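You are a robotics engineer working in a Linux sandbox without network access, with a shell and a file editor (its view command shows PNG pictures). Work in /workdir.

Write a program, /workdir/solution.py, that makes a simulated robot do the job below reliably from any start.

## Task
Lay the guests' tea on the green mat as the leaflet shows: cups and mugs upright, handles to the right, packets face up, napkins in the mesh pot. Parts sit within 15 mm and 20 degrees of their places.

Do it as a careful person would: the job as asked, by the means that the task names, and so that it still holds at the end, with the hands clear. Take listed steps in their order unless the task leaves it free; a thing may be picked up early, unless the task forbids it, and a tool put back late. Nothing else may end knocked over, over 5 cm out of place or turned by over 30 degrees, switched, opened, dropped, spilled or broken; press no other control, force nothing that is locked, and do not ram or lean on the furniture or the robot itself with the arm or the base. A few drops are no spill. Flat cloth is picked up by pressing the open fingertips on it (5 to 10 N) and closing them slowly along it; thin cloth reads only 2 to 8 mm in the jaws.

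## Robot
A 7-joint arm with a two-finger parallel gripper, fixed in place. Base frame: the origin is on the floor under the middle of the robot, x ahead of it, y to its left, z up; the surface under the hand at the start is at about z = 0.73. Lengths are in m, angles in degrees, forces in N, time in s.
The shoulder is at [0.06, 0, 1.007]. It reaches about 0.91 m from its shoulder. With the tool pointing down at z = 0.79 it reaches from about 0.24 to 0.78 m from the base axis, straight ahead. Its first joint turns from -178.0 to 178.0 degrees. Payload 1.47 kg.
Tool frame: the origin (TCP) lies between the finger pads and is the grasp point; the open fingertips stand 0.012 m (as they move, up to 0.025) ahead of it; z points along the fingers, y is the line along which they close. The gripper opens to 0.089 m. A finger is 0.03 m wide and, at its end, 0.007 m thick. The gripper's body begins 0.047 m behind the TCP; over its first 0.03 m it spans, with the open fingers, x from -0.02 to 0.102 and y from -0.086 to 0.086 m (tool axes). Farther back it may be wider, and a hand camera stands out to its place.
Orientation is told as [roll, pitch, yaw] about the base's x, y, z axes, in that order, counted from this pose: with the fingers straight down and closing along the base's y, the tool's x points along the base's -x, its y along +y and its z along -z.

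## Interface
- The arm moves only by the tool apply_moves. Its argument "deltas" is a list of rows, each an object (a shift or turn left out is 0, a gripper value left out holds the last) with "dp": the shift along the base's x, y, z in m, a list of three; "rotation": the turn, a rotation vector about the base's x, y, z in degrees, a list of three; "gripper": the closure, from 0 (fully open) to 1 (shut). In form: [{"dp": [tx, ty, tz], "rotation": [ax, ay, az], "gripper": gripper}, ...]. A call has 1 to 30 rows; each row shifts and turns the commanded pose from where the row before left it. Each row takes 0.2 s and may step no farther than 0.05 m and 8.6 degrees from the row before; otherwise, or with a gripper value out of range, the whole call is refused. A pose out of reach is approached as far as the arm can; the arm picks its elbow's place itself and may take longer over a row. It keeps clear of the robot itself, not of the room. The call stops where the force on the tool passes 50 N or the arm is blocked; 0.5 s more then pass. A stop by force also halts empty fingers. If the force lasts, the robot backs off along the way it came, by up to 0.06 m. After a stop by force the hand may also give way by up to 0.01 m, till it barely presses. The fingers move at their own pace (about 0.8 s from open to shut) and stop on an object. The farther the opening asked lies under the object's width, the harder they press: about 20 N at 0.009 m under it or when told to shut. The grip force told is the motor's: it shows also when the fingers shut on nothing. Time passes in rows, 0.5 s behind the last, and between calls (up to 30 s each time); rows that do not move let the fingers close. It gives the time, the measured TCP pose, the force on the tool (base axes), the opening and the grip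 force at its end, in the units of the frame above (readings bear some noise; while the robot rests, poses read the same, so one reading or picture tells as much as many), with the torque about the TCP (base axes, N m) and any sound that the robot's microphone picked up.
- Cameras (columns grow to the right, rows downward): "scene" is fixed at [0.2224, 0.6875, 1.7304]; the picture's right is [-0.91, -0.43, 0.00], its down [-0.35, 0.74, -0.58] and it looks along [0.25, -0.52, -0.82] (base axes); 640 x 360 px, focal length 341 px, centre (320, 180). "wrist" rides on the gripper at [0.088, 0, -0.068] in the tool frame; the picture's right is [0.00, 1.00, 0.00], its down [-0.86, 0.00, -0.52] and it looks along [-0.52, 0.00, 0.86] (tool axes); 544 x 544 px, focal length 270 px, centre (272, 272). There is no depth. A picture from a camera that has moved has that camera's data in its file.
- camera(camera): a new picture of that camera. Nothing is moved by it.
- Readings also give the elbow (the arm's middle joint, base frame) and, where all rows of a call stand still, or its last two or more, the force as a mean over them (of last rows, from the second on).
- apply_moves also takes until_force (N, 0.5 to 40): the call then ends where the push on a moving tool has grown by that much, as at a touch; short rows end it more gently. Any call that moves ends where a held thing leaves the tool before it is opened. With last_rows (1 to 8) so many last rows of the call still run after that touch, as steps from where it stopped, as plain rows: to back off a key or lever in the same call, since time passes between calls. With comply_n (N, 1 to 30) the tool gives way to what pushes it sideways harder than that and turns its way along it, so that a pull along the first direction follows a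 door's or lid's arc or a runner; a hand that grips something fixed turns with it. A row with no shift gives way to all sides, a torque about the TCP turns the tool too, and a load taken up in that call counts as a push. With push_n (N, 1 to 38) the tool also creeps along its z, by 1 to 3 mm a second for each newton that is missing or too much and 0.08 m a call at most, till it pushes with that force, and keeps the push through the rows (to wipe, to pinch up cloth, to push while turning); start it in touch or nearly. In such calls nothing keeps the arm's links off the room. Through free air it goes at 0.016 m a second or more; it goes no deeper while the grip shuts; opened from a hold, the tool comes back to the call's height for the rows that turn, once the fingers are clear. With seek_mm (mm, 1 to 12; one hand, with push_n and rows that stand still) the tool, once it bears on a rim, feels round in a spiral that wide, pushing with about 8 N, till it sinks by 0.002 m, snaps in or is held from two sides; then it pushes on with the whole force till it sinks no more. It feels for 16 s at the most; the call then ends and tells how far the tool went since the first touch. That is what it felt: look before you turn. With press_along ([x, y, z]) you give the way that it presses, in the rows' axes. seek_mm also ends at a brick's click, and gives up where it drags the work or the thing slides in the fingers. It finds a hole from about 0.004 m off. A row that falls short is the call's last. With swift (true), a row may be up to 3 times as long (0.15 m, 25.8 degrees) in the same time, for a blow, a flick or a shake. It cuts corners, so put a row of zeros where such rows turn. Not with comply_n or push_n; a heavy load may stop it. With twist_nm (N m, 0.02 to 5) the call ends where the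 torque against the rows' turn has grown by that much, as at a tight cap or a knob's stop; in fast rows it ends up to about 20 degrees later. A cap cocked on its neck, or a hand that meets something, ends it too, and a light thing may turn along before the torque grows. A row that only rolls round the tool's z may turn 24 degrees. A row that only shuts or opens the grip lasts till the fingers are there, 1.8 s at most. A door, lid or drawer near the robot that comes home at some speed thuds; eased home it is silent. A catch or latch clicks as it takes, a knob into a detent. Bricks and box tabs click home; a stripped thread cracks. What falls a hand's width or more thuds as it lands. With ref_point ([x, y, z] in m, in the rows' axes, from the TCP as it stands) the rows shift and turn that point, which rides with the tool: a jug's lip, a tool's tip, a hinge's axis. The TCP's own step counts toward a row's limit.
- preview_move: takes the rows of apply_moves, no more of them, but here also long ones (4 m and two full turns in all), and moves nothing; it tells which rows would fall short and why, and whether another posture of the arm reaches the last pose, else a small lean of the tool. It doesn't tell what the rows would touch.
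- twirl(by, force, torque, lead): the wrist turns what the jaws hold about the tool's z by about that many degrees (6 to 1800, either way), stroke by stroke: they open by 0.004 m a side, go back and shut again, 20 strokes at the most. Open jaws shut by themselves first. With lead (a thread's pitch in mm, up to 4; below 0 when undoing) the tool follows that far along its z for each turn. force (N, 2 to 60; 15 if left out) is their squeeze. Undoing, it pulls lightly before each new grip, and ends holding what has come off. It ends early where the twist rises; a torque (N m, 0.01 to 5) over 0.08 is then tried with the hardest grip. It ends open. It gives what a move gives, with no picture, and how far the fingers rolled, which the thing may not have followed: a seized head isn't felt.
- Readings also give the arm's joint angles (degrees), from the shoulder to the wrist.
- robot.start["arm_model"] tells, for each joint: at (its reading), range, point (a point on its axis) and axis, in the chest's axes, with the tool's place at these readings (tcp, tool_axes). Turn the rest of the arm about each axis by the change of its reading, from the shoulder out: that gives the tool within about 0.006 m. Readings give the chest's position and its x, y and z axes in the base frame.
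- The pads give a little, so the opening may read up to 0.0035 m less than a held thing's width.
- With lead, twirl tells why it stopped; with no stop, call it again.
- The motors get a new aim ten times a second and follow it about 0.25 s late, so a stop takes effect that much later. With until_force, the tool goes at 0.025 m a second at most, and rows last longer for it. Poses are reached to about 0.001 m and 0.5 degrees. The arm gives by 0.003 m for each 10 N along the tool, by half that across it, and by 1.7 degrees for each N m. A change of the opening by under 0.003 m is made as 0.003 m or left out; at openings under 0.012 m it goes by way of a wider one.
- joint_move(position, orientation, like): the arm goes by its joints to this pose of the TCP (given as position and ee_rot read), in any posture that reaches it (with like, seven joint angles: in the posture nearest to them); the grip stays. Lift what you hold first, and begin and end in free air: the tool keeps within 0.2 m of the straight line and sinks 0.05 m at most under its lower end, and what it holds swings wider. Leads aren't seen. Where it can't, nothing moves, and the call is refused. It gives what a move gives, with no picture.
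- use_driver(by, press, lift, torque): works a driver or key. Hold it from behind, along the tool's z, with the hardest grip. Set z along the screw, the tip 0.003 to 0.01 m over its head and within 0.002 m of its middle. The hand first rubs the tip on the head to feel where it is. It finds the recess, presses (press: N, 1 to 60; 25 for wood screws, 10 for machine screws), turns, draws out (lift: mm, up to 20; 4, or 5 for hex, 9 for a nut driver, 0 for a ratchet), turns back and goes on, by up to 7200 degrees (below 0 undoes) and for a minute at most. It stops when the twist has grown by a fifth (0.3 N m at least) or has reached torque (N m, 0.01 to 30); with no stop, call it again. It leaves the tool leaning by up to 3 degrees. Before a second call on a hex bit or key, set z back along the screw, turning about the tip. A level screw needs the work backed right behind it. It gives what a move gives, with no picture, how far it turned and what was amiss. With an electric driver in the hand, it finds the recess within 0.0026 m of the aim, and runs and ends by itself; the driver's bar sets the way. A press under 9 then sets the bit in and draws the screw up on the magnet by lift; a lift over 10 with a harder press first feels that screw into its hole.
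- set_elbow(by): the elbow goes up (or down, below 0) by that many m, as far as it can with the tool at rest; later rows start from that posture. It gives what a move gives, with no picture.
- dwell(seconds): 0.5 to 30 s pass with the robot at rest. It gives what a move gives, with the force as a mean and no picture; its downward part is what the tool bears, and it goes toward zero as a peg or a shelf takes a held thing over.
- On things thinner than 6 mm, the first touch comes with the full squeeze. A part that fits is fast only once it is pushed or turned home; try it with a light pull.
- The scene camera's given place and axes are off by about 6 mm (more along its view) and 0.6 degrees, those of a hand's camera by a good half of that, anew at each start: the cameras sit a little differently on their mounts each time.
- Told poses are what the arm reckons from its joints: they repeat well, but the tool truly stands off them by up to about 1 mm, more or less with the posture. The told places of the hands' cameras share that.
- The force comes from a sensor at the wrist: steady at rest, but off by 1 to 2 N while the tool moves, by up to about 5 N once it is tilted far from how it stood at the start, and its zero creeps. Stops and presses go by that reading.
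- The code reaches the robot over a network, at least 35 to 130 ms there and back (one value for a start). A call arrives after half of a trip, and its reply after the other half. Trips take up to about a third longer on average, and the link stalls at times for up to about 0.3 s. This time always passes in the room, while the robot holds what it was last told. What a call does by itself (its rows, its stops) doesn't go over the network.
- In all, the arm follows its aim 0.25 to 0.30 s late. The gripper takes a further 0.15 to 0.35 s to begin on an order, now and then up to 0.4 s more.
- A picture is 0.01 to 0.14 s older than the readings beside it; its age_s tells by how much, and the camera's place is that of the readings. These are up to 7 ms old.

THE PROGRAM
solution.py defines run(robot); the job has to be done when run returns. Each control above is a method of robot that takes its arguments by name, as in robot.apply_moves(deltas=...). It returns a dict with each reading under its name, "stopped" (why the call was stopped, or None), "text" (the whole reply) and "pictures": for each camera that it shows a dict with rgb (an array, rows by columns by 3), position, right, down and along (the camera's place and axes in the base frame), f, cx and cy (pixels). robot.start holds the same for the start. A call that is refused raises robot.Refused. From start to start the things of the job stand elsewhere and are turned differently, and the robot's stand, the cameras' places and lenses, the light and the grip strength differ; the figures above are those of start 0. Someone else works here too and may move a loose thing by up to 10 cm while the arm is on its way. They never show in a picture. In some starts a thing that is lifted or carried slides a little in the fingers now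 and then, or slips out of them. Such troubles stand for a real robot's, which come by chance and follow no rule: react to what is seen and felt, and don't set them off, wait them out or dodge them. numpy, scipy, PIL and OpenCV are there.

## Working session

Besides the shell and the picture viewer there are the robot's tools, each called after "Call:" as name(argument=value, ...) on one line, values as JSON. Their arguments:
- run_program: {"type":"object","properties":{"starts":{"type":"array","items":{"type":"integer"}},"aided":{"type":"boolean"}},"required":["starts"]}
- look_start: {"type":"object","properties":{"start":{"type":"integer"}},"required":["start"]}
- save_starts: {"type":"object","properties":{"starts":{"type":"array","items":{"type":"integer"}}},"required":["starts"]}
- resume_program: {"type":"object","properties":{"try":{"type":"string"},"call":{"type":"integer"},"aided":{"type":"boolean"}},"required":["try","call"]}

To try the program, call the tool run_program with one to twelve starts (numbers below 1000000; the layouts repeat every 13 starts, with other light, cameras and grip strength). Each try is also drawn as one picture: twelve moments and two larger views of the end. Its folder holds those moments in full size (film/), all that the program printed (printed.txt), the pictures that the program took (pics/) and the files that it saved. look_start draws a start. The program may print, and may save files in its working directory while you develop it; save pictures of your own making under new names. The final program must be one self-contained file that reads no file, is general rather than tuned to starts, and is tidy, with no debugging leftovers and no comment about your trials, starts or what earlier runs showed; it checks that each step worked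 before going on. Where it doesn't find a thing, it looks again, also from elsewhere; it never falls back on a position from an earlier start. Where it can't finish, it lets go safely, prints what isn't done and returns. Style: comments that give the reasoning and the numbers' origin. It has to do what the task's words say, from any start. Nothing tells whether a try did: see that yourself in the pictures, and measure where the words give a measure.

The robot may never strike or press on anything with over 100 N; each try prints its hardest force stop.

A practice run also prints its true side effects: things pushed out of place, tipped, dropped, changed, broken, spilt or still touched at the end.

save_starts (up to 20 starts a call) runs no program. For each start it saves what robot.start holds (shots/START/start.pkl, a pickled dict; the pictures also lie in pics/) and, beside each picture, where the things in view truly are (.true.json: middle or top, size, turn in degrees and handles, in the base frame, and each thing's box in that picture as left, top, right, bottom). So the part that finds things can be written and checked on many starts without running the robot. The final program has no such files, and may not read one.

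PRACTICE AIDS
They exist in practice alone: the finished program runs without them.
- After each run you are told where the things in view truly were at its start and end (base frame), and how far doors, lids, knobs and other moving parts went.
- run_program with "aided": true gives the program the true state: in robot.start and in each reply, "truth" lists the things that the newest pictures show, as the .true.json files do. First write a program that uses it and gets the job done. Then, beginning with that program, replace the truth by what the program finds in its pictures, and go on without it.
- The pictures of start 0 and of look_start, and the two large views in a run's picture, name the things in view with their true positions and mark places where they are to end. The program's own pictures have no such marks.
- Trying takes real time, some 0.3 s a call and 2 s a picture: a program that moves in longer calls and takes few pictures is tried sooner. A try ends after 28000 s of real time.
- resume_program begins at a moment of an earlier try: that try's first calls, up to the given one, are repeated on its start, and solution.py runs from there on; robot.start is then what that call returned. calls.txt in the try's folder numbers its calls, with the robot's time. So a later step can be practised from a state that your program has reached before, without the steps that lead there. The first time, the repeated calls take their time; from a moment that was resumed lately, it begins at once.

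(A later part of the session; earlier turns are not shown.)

```bash
cd /workdir && cat src/6_room.py src/7_planning.py
```

```text
# ---------------------------------------------------------------------------- the room

def carried(poses, balls):
    """Balls (x, y, z, radius) carried by each of the poses."""
    return np.concatenate([apply(poses, balls[:, :3]), np.tile(balls[:, 3:], (len(poses), 1, 1))], axis=2)


class Room:
    """What is known of the table: the mat, the parts, fixed obstacles and where it is bare."""

    STEP = 0.003

    def __init__(self, mat):
        self.mat, self.parts = mat, []
        self.table = mat[2, 3] - MAT_THICKNESS
        # The robot's own foot and column.
        self.fixtures = [Solid(shift(0.06, 0, 0.9), 0.085, 0.2), Solid(shift(0.03, 0, 0.4), 0.15, 0.15, 0.35)]
        self.cells = grid(mat @ shift(0.1, 0.1, -MAT_THICKNESS), 0.5, 0.8, self.STEP)
        self.bare = self.on_mat = self.off_mat(self.cells) < 0.004
        self._measure()

    def off_mat(self, points):
        """How far points lie outside the mat's edge, below zero inside."""
        return (np.abs(apply(inverse(self.mat), points)[..., :2]) - MAT_HALF).max(axis=-1)

    def surface(self, points):
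        return self.table + MAT_THICKNESS * (self.off_mat(points) < 0)

    def solids(self, but=None):
        known = [part for part in self.parts if part.pose is not None and part is not but]
        return self.fixtures + [solid for part in known for solid in part.solids()]

    def hidden(self, eye, points, solids):
        return np.any([solid.hides(eye, points) for solid in solids], axis=0)

    def note(self, shot):
        """Marks the table bare or not, wherever the picture shows it from steeply above."""
        colours = shot.sample(self.cells)
        seen = np.isfinite(colours[..., 0]) & (unit(shot.pose[:3, 3] - self.cells)[..., 2] > 0.72)
        seen[seen] = ~self.hidden(shot.pose[:3, 3], self.cells[seen], self.solids())
        wood = likeness(ndimage.median_filter(np.nan_to_num(colours), (3, 3, 1)), WOOD) > 0.5
        self.bare = self.on_mat | np.where(seen, wood, self.bare)
        self._measure()

    def _measure(self):
        # Specks are glare. Brown patches of under 100 cm2 may be things beyond the table's edge.
        bare = ndimage.binary_closing(self.bare, np.ones((3, 3)))
        regions, _ = ndimage.label(ndimage.binary_opening(bare, np.ones((3, 3))))
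        top = (regions > 0) & (np.bincount(regions.ravel())[regions] * self.STEP ** 2 > 0.01)
        hull = cv2.convexHull(np.argwhere(top)[:, ::-1].astype(np.int32))
        self.top = cv2.fillConvexPoly(np.zeros(top.shape, np.uint8), hull, 1) > 0
        bare &= self.top
        self.free = self.STEP * ndimage.distance_transform_edt(bare)
        clutter = self.top & ~bare
        self.uncluttered = self.STEP * (ndimage.distance_transform_edt(~clutter) - ndimage.distance_transform_edt(clutter))

    def lookup(self, field, points):
        index = (points - self.cells[0, 0]) @ self.mat[:3, :2] / self.STEP
        return ndimage.map_coordinates(field, np.moveaxis(index, -1, 0), order=1, mode="nearest")

    def add_wall(self):
        """The wall stands on the table's far edge: the nearest line behind the mat with no table beyond."""
        points = self.cells[self.top]
        lines = [self.mat @ turn(Z, yaw) for yaw in range(-30, 31)]
        depths = [apply(inverse(line), points)[:, 0].max() for line in lines]
        best = np.argmin(depths / np.cos(np.radians(range(-30, 31))))
        self.fixtures.append(Solid(lines[best] @ shift(depths[best] + 0.1), 0.1, 1.5, 1.5))

    def gap(self, balls, but=None):
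        """The least distance from each row of balls to the solids, up to 50 mm."""
        centres, radii = balls[..., :3], balls[..., 3]
        middles = centres.mean(axis=1)
        spans = (norm(centres - middles[:, None]) + radii).max(axis=1)
        gaps = np.full(len(balls), 0.05)
        for solid in self.solids(but):
            near = solid.distance(middles) - spans < gaps
            if near.any():
                gaps[near] = np.minimum(gaps[near], (solid.distance(centres[near]) - radii[near]).min(axis=1))
        return gaps

    def headroom(self, balls):
        """The same for the table top, and for what else lies on it, taken as 18 mm high like the tray."""
        centres, radii = balls[..., :3], balls[..., 3]
        over = centres[..., 2] - self.surface(centres) - radii
        beside = self.lookup(self.uncluttered, centres) - radii
        return over.min(axis=1), np.maximum(over - 0.018, beside).min(axis=1)

# ---------------------------------------------------------------------------- planning

HOVER = 0.08                        # from here the hand camera sees a thing between the fingertips
SIGHT = 16                          # at this tilt the clear middle of its picture looks straight down


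class Planner:
    """Chooses views, grips and routes that the arm can reach without touching anything."""

    def __init__(self, arm, room):
        self.arm, self.room, self.kinematics = arm, room, arm.kinematics

    def strain(self, hands, width, but=None, grips=None):
        """A cost for each hand pose, infinite where it is out of reach or something is in the way.

        With grips, the way in is checked too.
        """
        joints, hit = self.kinematics.solve(hands)
        costs = np.full(len(hands), np.inf)
        if not hit.any():
            return costs
        hands, joints = hands[hit], joints[hit]
        fingers = carried(hands, np.vstack([finger_balls(width), knuckle_balls(width)]))
        bulk = np.hstack([carried(hands, BODY_BALLS), self.kinematics.wrist_balls(joints)])
        floor, clutter = self.room.headroom(bulk)
        tight, wide = np.full(len(hands), np.inf), floor
        for distance in (0, 0.025, 0.05, HOVER) if grips else (0,):
            back = np.zeros((len(hands), 1, 4))
            if grips:
                back[:, 0, :3] = (grips.backed(hands, distance) - hands)[:, :3, 3]
            tight = np.minimum(tight, self.room.gap(fingers + back, but))
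            wide = np.minimum(wide, self.room.gap(bulk + back, but))
        # The map of clutter is rough, so it only counts against a pose and does not rule it out.
        cost = (1.5 * ramp(tight, 0.008, 0) + 1.5 * ramp(wide, 0.03, 0.004) + 2 * ramp(clutter, 0.006, -0.006)
                + 2 * ramp(self.room.headroom(fingers)[1], 0.001, -0.008)
                + 0.5 * ramp(np.abs(joints[:, 6]), 90, 170) + 0.5 * ramp(np.abs(joints[:, 4]), 45, 115)
                + ramp(joints[:, 3], 45, 27) + ramp(joints[:, 3], 160, 175))
        costs[hit] = np.where((tight > 0) & (wide > 0.004), cost, np.inf)
        return costs

    def views(self, point, distance, but=None, avoid=()):
        """Hand poses that show the point from about that far, best first; avoid lists used camera places."""
        hands, costs = [], []
        for yaw, slope, extra in itertools.product(range(0, 360, 20), (0, -12, 12, 25, 40), (0, 0.06, 0.13)):
            yaw += yaw_of(self.arm.aim)
            eye = point - (distance + extra) * hand_at((0, 0, 0), yaw, slope)[:3, 2]
            hands.append(hand_at(eye, yaw, slope + SIGHT) @ shift(*-CAMERA_PLACE))
            costs.append(abs(slope) / 25 + extra / 0.08 + abs(wrap(yaw - yaw_of(self.arm.aim))) / 200
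                         + sum(3 * ramp(norm(eye - used), 0.12, 0.04) for used in avoid))
        hands = np.array(hands)
        costs = costs + self.strain(hands, OPEN)
        # The sight line is checked from the point's side, for the point and a ring round it.
        eyes = apply(hands, [CAMERA_PLACE])[:, 0]
        for spot in point + circle(0.04, 0, 6):
            costs += 0.6 * self.room.hidden(spot, eyes, self.room.solids(but))
        return [hands[index] for index in np.argsort(costs)[:6] if np.isfinite(costs[index])]

    def transfer(self, part, grips, targets, extra=0.0):
        """The best grip (a tool pose in the part's frame) and target (that frame at the end), or None."""
        picks = grips.costs + self.strain(part.pose @ grips.hands, grips.opening, part, grips)
        for failed in part.tried:
            picks += [1.5 * ramp(norm((hand - failed)[:3, 3]) + angle_between(hand, failed) / 1000, 0.03, 0)
                      for hand in grips.hands]
        best = [index for index in np.argsort(picks)[:max(6, 400 // len(targets))] if np.isfinite(picks[index])]
        if not best:
            return None
        places = (targets[:, None] @ grips.hands[best]).reshape(-1, 4, 4)
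        costs = self.strain(places, grips.release, part, grips).reshape(len(targets), -1)
        spin = np.abs(wrap(yaw_of(places).reshape(costs.shape) - yaw_of(part.pose @ grips.hands[best])))
        costs += picks[best] + np.reshape(extra, (-1, 1)) + spin / 400
        target, grip = np.unravel_index(costs.argmin(), costs.shape)
        return (grips.hands[best[grip]], targets[target]) if np.isfinite(costs.min()) else None

    def free_spots(self, part, radius, for_long):
        """Level places with room for a circle, nearest first. A long stay keeps off the parts' places."""
        room = self.room
        points = room.cells[::8, ::8].reshape(-1, 3).copy()
        points[:, 2] = room.surface(points)
        others = room.solids(part)
        if for_long:
            others += [solid.moved(other.place) for other in room.parts for solid in other.shapes[0].solids]
        space = np.min([solid.distance(points + 0.01 * Z) for solid in others], axis=0)
        space = np.minimum(space, room.lookup(room.free, points))
        level = np.minimum(space, np.abs(room.off_mat(points)) + 0.015)
        # The arm is at its most nimble 0.45 to 0.6 m from its axis.
        out = norm((points - self.kinematics.shoulder)[:, :2])
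        costs = (norm(points - part.pose[:3, 3]) / 0.5 + 2 * ramp(space, radius + 0.04, radius)
                 + ramp(out, 0.42, 0.3) + 2 * ramp(out, 0.58, 0.75))
        chosen = []
        for index in np.argsort(costs):
            if level[index] > radius and all(norm(points[index] - points[other]) > 0.04 for other in chosen):
                chosen.append(index)
        return points[chosen[:8]], costs[chosen[:8]]

    def route(self, goal, part=None, load=np.zeros((0, 4))):
        """Poses that lead up, across and down to the goal, as low as the way allows, or None.

        load holds the balls of the held part in the tool frame.
        """
        start, room = self.arm.aim, self.room
        hand = np.vstack([finger_balls(self.arm.width), knuckle_balls(self.arm.width), BODY_BALLS])
        # The hand turns the way round that keeps the last joint within its range.
        change = self.kinematics.solve(goal[None])[0][0] - self.arm.joints
        spin = change[0] - change[6]
        spin += wrap(yaw_of(goal) - yaw_of(start) - spin)
        aside = np.cross(goal[:3, 3] - start[:3, 3], Z)
        options = itertools.product((0, 0.02, 0.035, 0.05, 0.07, 0.09, 0.12, 0.15, 0.2, 0.26, 0.33),
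                                    (0, -0.15, 0.15, -0.35, 0.35), (1, 0.35))
        for rise, bend, care in sorted(options, key=lambda way: way[0] + 0.1 * abs(way[1]) + 0.2 * (1 - way[2])):
            level = min(start[2, 3], goal[2, 3]) + rise
            first, last = (shift(z=max(0, level - pose[2, 3])) @ pose for pose in (start, goal))
            middle = np.array([first] + blend(first, last, spin))
            middle[:, :3, 3] += bend * np.outer(np.sin(np.linspace(0, np.pi, len(middle))), aside)
            balls = carried(middle, np.vstack([hand, load]))
            margin = care * (0.012 if part else 0.025)
            if np.min(room.headroom(balls)) < margin or room.gap(balls, part).min() < margin:
                continue
            path = np.array(blend(start, first) + list(middle[1:]) + blend(last, goal))
            joints = self.kinematics.follow(path, self.arm.joints)
            if joints is None:
                continue
            gaps = room.gap(np.hstack([carried(path, hand), self.kinematics.wrist_balls(joints)]), part)
            if gaps.min() > min(0.002, gaps[0], gaps[-1]) - 0.001:
                return path
        return None
```

```bash
cd /workdir && cat src/8_job.py
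```

```text
# ---------------------------------------------------------------------------- the job

TRUSTED = 0.72                      # right finds score 0.8 and more, wrong ones under 0.7
GOOD = 0.007, 9                     # about half of what the task allows, to leave room for our own error
PASSABLE = 0.012, 16


class Job:
    def __init__(self, robot):
        self.robot, self.arm = robot, Arm(robot)
        self.mounting, self.tint = np.eye(4), 0.0
        self.room = self.planner = None
        self.held = None            # (part, grips, hand pose in its frame) while the jaws hold it

    # ---- looking

    def picture(self):
        return self.robot.camera(camera="wrist")["pictures"]["wrist"], self.arm.pose, self.arm.width

    def shoot(self):
        return Shot(*self.picture(), self.mounting, self.tint)

    def set_up(self):
        """Finds the mat, calibrates the hand camera on it, and lists the parts with their places."""
        arm = self.arm
        height = 0.73 + MAT_THICKNESS
        _, mat = find_mat(Shot(self.robot.start["pictures"]["scene"]), height)
        # Nothing on the table is higher than the leaflet's 0.27 m.
        arm.go(shift(z=max(0, height + 0.35 - arm.pose[2, 3])) @ arm.pose)
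        heading = bearing(mat[:, 0])

        def over(point, yaw, slope, distance):
            eye = point - distance * hand_at((0, 0, 0), yaw, slope)[:3, 2]
            return hand_at(eye, yaw, slope + SIGHT) @ shift(*-CAMERA_PLACE)

        arm.change_posture(over(mat[:3, 3], heading, 0, 0.4))
        pictures = [self.picture()]
        _, mat = find_mat(Shot(*pictures[0]), height)
        # Views from opposite sides tell an error of the camera's mounting from one of the mat's place.
        for yaw, slope in ((80, -25), (0, 0), (-80, 25)):
            arm.go(over((mat @ shift(-0.02))[:3, 3], heading + yaw, slope, 0.27))
            pictures.append(self.picture())
        mat, self.mounting, quality = calibrate([Shot(*picture) for picture in pictures], mat)
        if quality < 0.5:
            raise Mishap("the mat was not found")
        colours = [Shot(*picture, self.mounting).sample(grid(mat, 0.14, 0.19, 0.005)) for picture in pictures]
        self.tint = np.nanmedian(colours, axis=(0, 1, 2)) - MAT_COLOUR
        self.room = Room(mat)
        self.planner = Planner(arm, self.room)

        def at(place, yaw=0):
            return mat @ shift(*place) @ turn(Z, yaw)

        # Of two alike, the place farther from where they wait comes first, so none is carried over its twin.
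        saucers = [Part(SAUCER, at(place)) for place in SAUCER_PLACES]
        pot = Part(POT, at(POT_PLACE))
        self.room.parts = (
            [Part(PACKETS[colour], at(place)) for colour, place in FIELDS.items()]
            + [Part(MUG, at(place, -90)) for place in MUG_PLACES[::-1]] + saucers
            + [Part(CUP, saucer.place @ turn(Z, -90), saucer) for saucer in saucers[::-1]]
            + [Part(SPOON, at(place)) for place in SPOON_PLACES[::-1]] + [pot, Part(NAPKINS, pot.place, pot)])
        return Shot(*pictures[0], self.mounting, self.tint)

    def sweep(self, places):
        """Pictures of the places (in the mat's frame) from above everything on the table."""
        shots = []
        for place in places:
            point = (self.room.mat @ shift(*place))[:3, 3]
            yaw = bearing(point - self.arm.kinematics.shoulder)
            for slope in (0, 10, 20, 30, 40):
                eye = point - 0.4 / np.cos(np.radians(slope)) * hand_at((0, 0, 0), yaw, slope)[:3, 2]
                hand = hand_at(eye, yaw, slope + SIGHT) @ shift(*-CAMERA_PLACE)
                if np.isfinite(self.planner.strain(hand[None], OPEN)[0]):
                    self.arm.go(shift(z=max(0, hand[2, 3] - self.arm.aim[2, 3])) @ self.arm.aim)
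                    self.travel(hand)
                    shots.append(self.shoot())
                    break
        return shots

    def survey(self):
        """Finds the leaflet, the wall, the bare table and the parts."""
        shots = [self.set_up()]
        shots += self.sweep([(0, -0.36), (0.3, -0.36), (0.28, 0), (0.3, 0.4), (0, 0.4)])
        room = self.room
        heading = bearing(room.mat[:, 0])
        finds = search(LEAFLET, shots, room.cells.reshape(-1, 3), heading + np.arange(-45, 46, 1.5))
        if not finds or finds[0][0] < 0.5:
            raise Mishap("the leaflet was not found, so the way is not known to be free")
        room.fixtures += [solid.moved(finds[0][1]) for solid in LEAFLET.solids]
        for shot in shots:
            room.note(shot)
        room.add_wall()
        self.assign(shots)

    def assign(self, shots):
        """Gives each part that is missing the best find of its kind that is not another part."""
        room = self.room
        points = room.cells[ndimage.binary_dilation(room.top, iterations=3)]
        points = points[norm(points - self.arm.kinematics.shoulder) < 1.0]
        for _, twins in itertools.groupby([part for part in room.parts if part.pose is None], lambda part: part.name):
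            twins = list(twins)
            finds = sorted((find for shot in shots for find in self.finds(twins[0], shot, points)),
                           key=lambda find: -find[0])
            chosen = []
            for _, shape, pose in finds:
                if len(chosen) < len(twins) and all(apart(pose, other) > 0.02 for _, other in chosen):
                    chosen.append((shape, pose))
            for part, find in zip(twins, sorted(chosen, key=lambda find: apart(find[1], room.mat))):
                part.shape, part.pose = find

    def finds(self, part, shot, points):
        """Trusted finds (score, shape, pose) of the part among the points."""
        room, eye = self.room, shot.pose[:3, 3]
        points = points[unit(eye - points)[:, 2] > 0.6]
        points = points[~room.hidden(eye, points, room.fixtures)]
        points[:, 2] = room.surface(points)
        if part.base is not None and part.base.pose is not None:
            points[norm((points - part.base.pose[:3, 3])[:, :2]) < 0.025, 2] = part.target()[2, 3]
        twins = [other for other in room.parts if other.name == part.name and other is not part and other.pose is not None]
        return [(score, shape, pose) for shape in part.shapes[:2] for score, pose in search(shape, [shot], points)
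                if score > TRUSTED and all(apart(pose, twin.pose) > 0.015 for twin in twins)]

    def view(self, point, distance, part=None, avoid=()):
        for hand in self.planner.views(point, distance, part, avoid):
            path = self.planner.route(hand)
            if path is not None:
                self.drive(path)
                return self.shoot()
        raise Mishap("no view of it can be reached")

    def look(self, part):
        """Finds the part anew from right above it, or else from other sides and farther off."""
        if self.arm.width < OPEN - 0.005:
            self.arm.grip(OPEN)
        used = []
        for distance in (0.25, 0.25, 0.3, 0.36, 0.42):
            aimed = part.pose
            shot = self.view(aimed[:3, 3] + part.shape.height / 2 * Z, distance, part, used)
            points = grid(aimed, 0.55 * distance, 0.55 * distance, 0.003).reshape(-1, 3)
            finds = self.finds(part, shot, points)
            if finds:
                _, part.shape, part.pose = max(finds, key=lambda find: find[0] - 0.3 * apart(find[2], aimed))
                self.room.note(shot)
                if apart(part.pose, aimed) < 0.04:
                    return
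            else:
                used.append(shot.pose[:3, 3])
        raise Mishap("it is not to be seen")

    # ---- moving

    def drive(self, path):
        stopped = self.arm.follow(list(path))
        if stopped:
            raise Mishap(f"the arm stopped: {stopped}")

    def travel(self, goal):
        part, load = None, np.zeros((0, 4))
        if self.held:
            part, _, hand = self.held
            load = carried(inverse(hand)[None], part.shape.balls)[0]
        path = self.planner.route(goal, part, load)
        if path is None:
            raise Mishap("there is no free way")
        self.drive(path)

    def touch(self, goal, force):
        """Goes on in rows of 2 mm, so that a contact stays gentle. True if it met one."""
        start = self.arm.aim
        way = goal[:3, 3] - start[:3, 3]
        parts = np.linspace(0, 1, int(norm(way) / 0.002) + 2)[1:]
        return bool(self.arm.follow([shift(*part * way) @ start for part in parts], force))

    def fetch(self, part, grips, hand):
        """Comes in to the part and grips it."""
        arm = self.arm
        self.travel(grips.backed(part.pose @ hand, HOVER))
        # Someone may have moved it while the arm was on its way.
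        score, seen = polish(part.shape, [self.shoot()], part.pose)
        if score < 0.55 or apart(seen, part.pose) > 0.007:
            raise Mishap("it is no longer where it was")
        goal = part.pose @ hand
        arm.grip(grips.opening)
        if grips.feel:
            blocked = arm.go(grips.backed(goal, 0.018), 4)
            if not blocked and self.touch(grips.backed(goal, -0.005), 2):
                arm.go(grips.backed(arm.aim, 0.0007))
        else:
            blocked = arm.go(grips.backed(goal, 0.012), 4) or self.touch(goal, 4)
            blocked = blocked and norm((arm.pose - goal)[:3, 3]) > 0.004
        if blocked:
            part.tried.append(hand)
            arm.go(grips.backed(goal, HOVER))
            raise Mishap("the fingers met something")
        self.seize(part, grips, hand)

    def seize(self, part, grips, hand):
        # 15 mm under its width gives the full squeeze.
        self.arm.grip(max(0, grips.width - 0.015))
        if not grips.holds(self.arm.width):
            part.tried.append(hand)
            self.arm.grip(grips.opening)
            self.arm.go(grips.backed(self.arm.aim, HOVER))
            raise Mishap("the jaws did not close on it")
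        self.held = part, grips, hand

    def deliver(self, target):
        """Carries the held part till its frame is at the target, sets it down and opens a little."""
        part, grips, hand = self.held
        goal = target @ hand
        self.travel(shift(z=0.014) @ goal)
        if not grips.holds(self.arm.width):
            raise Mishap("it slipped out")
        self.touch(shift(z=-0.002 if grips.slanted else -0.012) @ goal, 3)
        self.arm.grip(grips.release)
        self.held = None

    def move(self, part, grips, targets, extra=0.0):
        """Takes the part to the best of the targets. False if there is no way to."""
        plan = self.planner.transfer(part, grips, np.array(targets), extra) if len(targets) else None
        if plan is None:
            return False
        hand, target = plan
        self.fetch(part, grips, hand)
        self.deliver(target)
        part.pose = target
        # A cup is tipped twice. In between, the open jaws stay round it so that it cannot roll off.
        while part.shape.tipping and grips is part.shape.tipping[0]:
            _, quarter, part.shape = part.shape.tipping
            part.pose = part.pose @ inverse(quarter)
            if part.shape.tipping:
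                grips, quarter, _ = part.shape.tipping
                self.drive(blend(self.arm.aim, part.pose @ grips.hands[0]))
                self.seize(part, grips, grips.hands[0])
                target = part.pose @ turn(Z, 180) @ quarter
                self.deliver(target)
                part.pose = target
        self.drive(blend(self.arm.aim, grips.backed(self.arm.aim, 0.06)))
        return True

    def stations(self, part):
        """Free places and headings where a cup can be tipped, with their costs."""
        points, costs = self.planner.free_spots(part, 0.05, False)
        yaws = bearing(self.room.mat[:, 0]) + np.arange(0, 360, 30)
        poses = upright_poses(np.repeat(points, len(yaws), axis=0), np.tile(yaws, len(points)))
        costs = np.repeat(costs, len(yaws))
        grips, quarter, _ = part.shapes[1].tipping
        for hand in (grips.hands[0], quarter @ grips.hands[0]):
            costs = costs + self.planner.strain(poses @ hand, grips.opening, part, grips)
        best = [index for index in np.argsort(costs)[:20] if np.isfinite(costs[index])]
        return poses[best], costs[best]

    def park(self, part):
        """Puts the part down where it is out of the way and easy to get at."""
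        points, costs = self.planner.free_spots(part, norm(part.shape.balls[:, :2]).max() + 0.01, True)
        yaws = np.arange(0, 360, 45)
        poses = upright_poses(np.repeat(points, len(yaws), axis=0), np.tile(yaws, len(points)))
        return self.move(part, part.shape.grips, poses, np.repeat(costs, len(yaws)))

    def advance(self, part):
        """Makes the next move that the part needs. False if none is possible."""
        shape, final = part.shape, part.shapes[0]
        targets = [part.target() @ turn(Z, yaw) for yaw in range(0, 360, final.period)]
        if shape is final:
            return self.move(part, shape.grips, targets) or self.park(part)
        grips, quarter, _ = shape.tipping
        if part.shapes is NAPKINS:
            # Either end may come up: first the one toward the robot is tried.
            for _ in range(2):
                if self.move(part, grips, [target @ quarter for target in targets]):
                    return True
                part.pose = part.pose @ turn(Z, 180)
            return self.park(part)
        stations, costs = self.stations(part)
        return self.move(part, grips, stations @ quarter, costs) or self.move(part, shape.grips, stations, costs)

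    def in_the_way(self, part):
        """A later part that lies on the part's place or too near it for the fingers, or None."""
        later = self.room.parts[self.room.parts.index(part) + 1:]
        outline = apply(part.target(), part.shapes[0].balls[:, :3])
        for other in later:
            if other.pose is not None and not other.within(*PASSABLE):
                points = apply(other.pose, other.shape.balls[:, :3])
                if min([solid.distance(outline).min() for solid in other.solids()]
                       + [solid.moved(part.target()).distance(points).min() for solid in part.shapes[0].solids]) < 0.018:
                    return other
        return None

    def recover(self):
        """After a mishap: puts back what the jaws still hold, and draws the hand up."""
        arm = self.arm
        if self.held:
            part, grips, hand = self.held
            if grips.holds(arm.width):
                try:
                    self.deliver(part.pose)
                except Mishap:
                    self.touch(shift(z=self.room.table - arm.aim[2, 3]) @ arm.aim, 3)
            else:
                below = arm.pose @ inverse(hand)
                part.pose = shift(*below[:2, 3], self.room.table) @ turn(Z, bearing(below[:, 0]))
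            arm.grip(grips.release)
            self.held = None
            arm.go(grips.backed(arm.aim, 0.06), 6)

    def lay(self, part):
        """Looks at the part and moves it, until it is seen in its place."""
        for attempt in range(10):
            try:
                obstacle = self.in_the_way(part)
                if obstacle is not None:
                    self.look(obstacle)
                    if self.in_the_way(part) is obstacle and self.park(obstacle):
                        self.look(obstacle)
                        continue
                self.look(part)
                if part.within(*(GOOD if attempt < 6 else PASSABLE)):
                    return
                if not self.advance(part):
                    raise Mishap("no grip on it can be reached")
            except Mishap as mishap:
                print(f"{part.name}: {mishap}; looking again")
                self.recover()

    def finish(self):
        self.survey()
        for part in self.room.parts:
            if part.pose is not None:
                self.lay(part)
        self.arm.grip(OPEN)
        self.view(self.room.mat[:3, 3], 0.4)
        for part in self.room.parts:
            if part.pose is None or not part.within(*PASSABLE):
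                print(f"Not done: the {part.name} is not in its place.")


def run(robot):
    Job(robot).finish()
```

```bash
cd /workdir && cat src/3_pictures.py src/4_finding.py
```

```text
# ---------------------------------------------------------------------------- pictures

# Colours are given as lightness, red over green, and green over blue. All are logarithms, which
# turns a camera's brightness and tint into offsets; white paper is about (0, 0, 0).
TO_COLOUR = np.array([[1 / 3, 1 / 3, 1 / 3], [1, -1, 0], [0, 1, -1]])
LIGHT, RED, YELLOW = np.eye(3)


class Shot:
    """A picture's colours, with the camera's pose. Pixels that the hand hides are NaN."""

    def __init__(self, picture, hand=None, width=OPEN, mounting=np.eye(4), tint=0.0):
        self.pose = shift(*picture["position"])
        self.pose[:3, :3] = np.column_stack([picture["right"], picture["down"], picture["along"]])
        self.pose = self.pose @ mounting
        self.focal, self.centre = picture["f"], np.array([picture["cx"], picture["cy"]]) - 0.5
        # A slight blur and 6 added counts keep down the grain.
        smooth = cv2.GaussianBlur(picture["rgb"].astype(np.float32), (0, 0), 0.7) + 6
        self.colours = (np.log(smooth) @ TO_COLOUR.T - tint).astype(np.float32)
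        if hand is not None:
            hidden = np.zeros(self.colours.shape[:2], np.uint8)
            corners = np.array(list(itertools.product((-1, 1), repeat=3)))
            for balls, side in itertools.product((finger_balls(width), knuckle_balls(width)), (-1, 1)):
                balls = balls[balls[:, 1] * side > 0]
                points = (balls[:, None, :3] + (balls[:, None, 3:] + 0.001) * corners).reshape(-1, 3)
                cv2.fillConvexPoly(hidden, cv2.convexHull(self.pixels(apply(hand, points)).astype(np.int32)), 1)
            hidden[int(0.8 * len(hidden)):] = 1         # the gripper's body fills the lowest fifth
            self.colours[hidden > 0] = np.nan

    def pixels(self, points):
        local = (points - self.pose[:3, 3]) @ self.pose[:3, :3]
        return local[..., :2] * (self.focal / np.maximum(local[..., 2:], 0.005)) + self.centre

    def at(self, pixels):
        """The colours at an array (n, m, 2) of pixels, NaN where they are not seen."""
        pixels = pixels.astype(np.float32)
        return np.concatenate([cv2.remap(self.colours, pixels[first:first + 30000], None, cv2.INTER_LINEAR,
                                         borderValue=(np.nan,) * 3) for first in range(0, len(pixels), 30000)])

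    def sample(self, points):
        return self.at(self.pixels(points))


def ramp(values, low, high):
    return np.clip((values - low) / (high - low), 0, 1)


def grid(centre, half_x, half_y, step):
    """A level grid (n, m, 3) of points in the frame of a pose."""
    x, y = np.meshgrid(*(np.arange(-round(half / step), round(half / step) + 1) * step
                         for half in (half_x, half_y)), indexing="ij")
    return apply(centre, np.stack([x, y, 0 * x], axis=-1))


# ---------------------------------------------------------------------------- the mat

# What is printed on the mat, in its frame, measured in close pictures.
MAT_HALF, MAT_THICKNESS = (0.155, 0.210), 0.004
MAT_BORDER = (0.151, 0.206)
FIELDS = {"orange": (0.082, 0.075), "purple": (0.082, 0.0), "blue": (0.082, -0.075)}
MUG_PLACES = (0.085, 0.166), (0.085, -0.152)
SAUCER_PLACES = (-0.075, 0.141), (-0.075, -0.105)
SPOON_PLACES = (-0.0755, 0.068), (-0.0755, -0.178)
POT_PLACE = (-0.045, 0.0)
MAT_COLOUR = np.array([-1.03, -0.42, 0.19])
MAT_RINGS = ([(place, 0.033) for place in MUG_PLACES] + [(place, 0.056) for place in SAUCER_PLACES]
             + [(POT_PLACE, 0.040)])


def find_mat(shot, height):
    """The mat's pose to about a grid step, and a score up to 1.

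    It is a green rectangle with the three fields as a gap in its far half.
    """
    step = 0.005
    points = grid(shift(0.25, 0, height), 0.95, 1.1, step)
    _, red, yellow = np.moveaxis(np.nan_to_num(shot.sample(points)), -1, 0)
    greenness = ramp((np.minimum(-red, yellow) - red) / 2, 0.05, 0.2) * (yellow > 0)
    best = (0.0, None)
    for yaw in range(-180, 180, 3):
        x, y, _ = np.moveaxis(grid(turn(Z, -yaw), 0.3, 0.3, step), -1, 0)
        beyond = np.maximum(np.abs(x) - MAT_HALF[0], np.abs(y) - MAT_HALF[1])
        pattern = np.where(beyond < 0, 1.0, np.where(beyond < 0.025, -1.0, 0.0))
        pattern[(np.abs(x - FIELDS["purple"][0]) < 0.061) & (np.abs(y) < 0.107)] = -1
        scores = cv2.filter2D(greenness, -1, pattern / (pattern > 0).sum())
        if scores.max() > best[0]:
            best = scores.max(), shift(*points[np.unravel_index(scores.argmax(), scores.shape)]) @ turn(Z, yaw)
    return best


def calibrate(shots, mat):
    """Fits the mat's pose and the hand camera's mounting to the printed lines.

    Returns both, and the share of the lines that lie within a pixel of where they should.
    """
    lines = [polygon(rectangle(*MAT_BORDER), 0.008)]
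    lines += [polygon(circle(radius) + (*place, 0), 0.008) for place, radius in MAT_RINGS]
    points, tangents = (np.vstack(column) for column in zip(*lines))
    told = [shot.pose for shot in shots]

    def unpack(values):
        return shift(*values[:3]) @ mat @ turn(Z, values[3]), nudge(values[4:])

    def project(values, points):
        pose, mounting = unpack(values)
        for shot, camera in zip(shots, told):
            shot.pose = camera @ mounting
        return np.array([shot.pixels(apply(pose, points)) for shot in shots])

    # How far each value may be off: the mat roughly found, the mounting as the interface says.
    doubt = np.array([0.02, 0.02, 0.003, 5, 0.004, 0.004, 0.01, 0.5, 0.5, 0.5])
    values = np.zeros(10)
    for reach in (12, 8, 4, 3, 3):
        pixels = project(values, points)
        across = unit(project(values, points + 0.001 * tangents) - pixels)[..., ::-1] * (1, -1)
        steps = np.arange(-reach - 2, reach + 2.1, 0.25)
        light = np.array([shot.at(start[:, None] + way[:, None] * steps[:, None])[..., 0]
                          for shot, start, way in zip(shots, pixels, across)])
        ridge = np.nan_to_num(light[..., 8:-8] - np.maximum(light[..., :-16], light[..., 16:]))
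        ridge = ndimage.gaussian_filter1d(ridge, 2)
        seen = ridge.max(axis=-1) > 0.1
        found = pixels + across * steps[8:-8][ridge.argmax(axis=-1)][..., None]

        def misses(values):
            return np.r_[((project(values, points) - found) * across).sum(axis=-1)[seen], 0.5 * values / doubt]

        values = optimize.least_squares(misses, values, x_scale=doubt, loss="cauchy", f_scale=reach / 6).x
    good = (np.abs(misses(values)[:-10]) < 1).sum()
    return *unpack(values), good / np.isfinite(light).all(axis=-1).sum()

# ---------------------------------------------------------------------------- finding things

# Colours as ranges (low, high), from pictures of the things in light and in shade.
WHITE = (-1.15, -0.06, -0.05), (0.6, 0.07, 0.10)
BLACK = (-4.0, -0.15, -0.15), (-1.5, 0.30, 0.22)
WOOD = (-1.9, 0.27, 0.12), (-0.9, 0.40, 0.33)
BRASS = (-1.6, 0.05, 0.58), (0.0, 0.36, 1.5)
GREEN = (-1.6, -0.52, 0.10), (-0.7, -0.28, 0.27)
BAND_BLUE = (-2.3, -0.70, -1.0), (-0.4, 0.02, -0.14)


def likeness(colours, wanted):
    """1 within the wanted range, falling to 0 a little outside."""
    excess = np.maximum(np.float32(wanted[0]) - colours, colours - np.float32(wanted[1]))
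    return np.clip(1 - (excess / np.float32((0.25, 0.05, 0.05))).max(axis=-1), 0, 1)


class Mark:
    """Something to be seen on a thing: probes (k, n, 3) in its frame, and a test of their colours.

    With facing, a probe counts only where that surface normal is turned to the camera.
    """

    def __init__(self, probes, test, facing=None):
        self.probes, self.test, self.facing = np.array(probes, float), test, facing

    def score(self, shots, poses):
        """How well the mark shows, from 0 to 1, with the thing at each of the poses."""
        points = apply(poses, self.probes.reshape(-1, 3))
        total = seen = due = 0
        for shot in shots:
            answers = self.test(shot.sample(points).reshape(len(poses), *self.probes.shape))
            turned_to = np.ones(answers.shape, bool)
            if self.facing is not None:
                toward = unit(shot.pose[:3, 3] - poses[:, :3, 3])
                turned_to = np.einsum("nij,mj,ni->nm", poses[:, :3, :3], self.facing, toward) > 0.3
            valid = turned_to & np.isfinite(answers)
            total, seen = total + np.where(valid, answers, 0).sum(axis=1), seen + valid.sum(axis=1)
            due = np.maximum(due, turned_to.sum(axis=1))
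        # A third may be out of sight for free. A mark that is turned away is no evidence.
        return np.where(due > 0, total / np.maximum(seen, 0.67 * due + 1e-9), 0.6)


def patch(points, colour, facing=None):
    """Points of a given colour."""
    return Mark([points], lambda colours: likeness(colours[:, 0], colour), facing)


def contrast(probes, step, facing=None):
    """The first probe stands out from all the others; step is a clear difference in colour."""
    weights = np.float32(step / (step @ step))

    def test(colours):
        values = colours @ weights
        return np.tanh(np.maximum(values[:, 0] - values[:, 1:].max(axis=1), 0))

    return Mark(probes, test, facing)


def even(points, others):
    """Pairs of points that are equally light, as on one flat face."""
    return Mark([points, others], lambda colours: 1 - ramp(np.abs((colours[:, 0] - colours[:, 1]) @ LIGHT), 0.05, 0.15))


def edge(line, step, gap=0.0018):
    """An outline, running anticlockwise, whose inside stands out from its outside."""
    points, outward = line[0], unit(np.cross(line[1], Z))
    return contrast([points - gap * outward, points + gap * outward], step)


def ridge(line, step, gap):
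    """A line that stands out from what lies on both sides of it."""
    points, across = line[0], unit(np.cross(line[1], Z))
    return contrast([points, points - gap * across, points + gap * across], step)


def ring(radius, z, count=24):
    points = circle(radius, z, count)
    return points, unit(np.cross(Z, points))


def upright_poses(points, yaws):
    poses = np.tile(np.eye(4), (len(points), 1, 1))
    poses[:, :3, :3] = Rotation.from_rotvec(np.outer(yaws, Z), degrees=True).as_matrix()
    poses[:, :3, 3] = points
    return poses


def rate(shape, shots, poses):
    """The geometric mean of all marks, so that none may be missing."""
    marks = shape.round_marks + shape.marks
    return np.prod([mark.score(shots, poses) + 0.01 for mark in marks], axis=0) ** (1 / len(marks))


def polish(shape, shots, pose):
    """Climbs from a pose to the best one near it. Returns its score and that pose."""
    steps = np.array(list(itertools.product((0, -1, 1), (0, -1, 1), (0, -1, 1) if shape.marks else (0,))))
    for size in (2, 1, 0.5, 0.25):
        for _ in range(6):
            poses = pose @ upright_poses(0.001 * size * steps * (1, 1, 0), 1.5 * size * steps[:, 2])
            scores = rate(shape, shots, poses)
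            pose = poses[scores.argmax()]
            if scores.argmax() == 0:
                break
    return scores.max(), pose


def search(shape, shots, points, yaws=range(0, 360, 6)):
    """Tries the shape at the points (3 mm apart) and turns. Gives (score, pose), best first.

    Marks that look alike from all sides thin out the points before the turns are tried.
    """
    def sift(poses, scores, marks):
        for mark in marks:
            if len(poses):
                answers = mark.score(shots, poses)
                poses, scores = poses[answers > 0.15], (scores * answers)[answers > 0.15]
        best = np.argsort(-scores)[:1500]
        return poses[best], scores[best]

    poses, scores = sift(upright_poses(points, np.zeros(len(points))), np.ones(len(points)), shape.round_marks)
    if shape.marks:
        turns = np.array([turn(Z, yaw) for yaw in yaws])
        poses, _ = sift((poses[:, None] @ turns).reshape(-1, 4, 4), np.repeat(scores, len(turns)), shape.marks)
    found = []
    while len(poses) and len(found) < 6:
        found.append(polish(shape, shots, poses[0]))
        poses = poses[norm(poses[:, :3, 3] - poses[0, :3, 3]) > 0.02]
    return sorted(found, key=lambda item: -item[0])
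```

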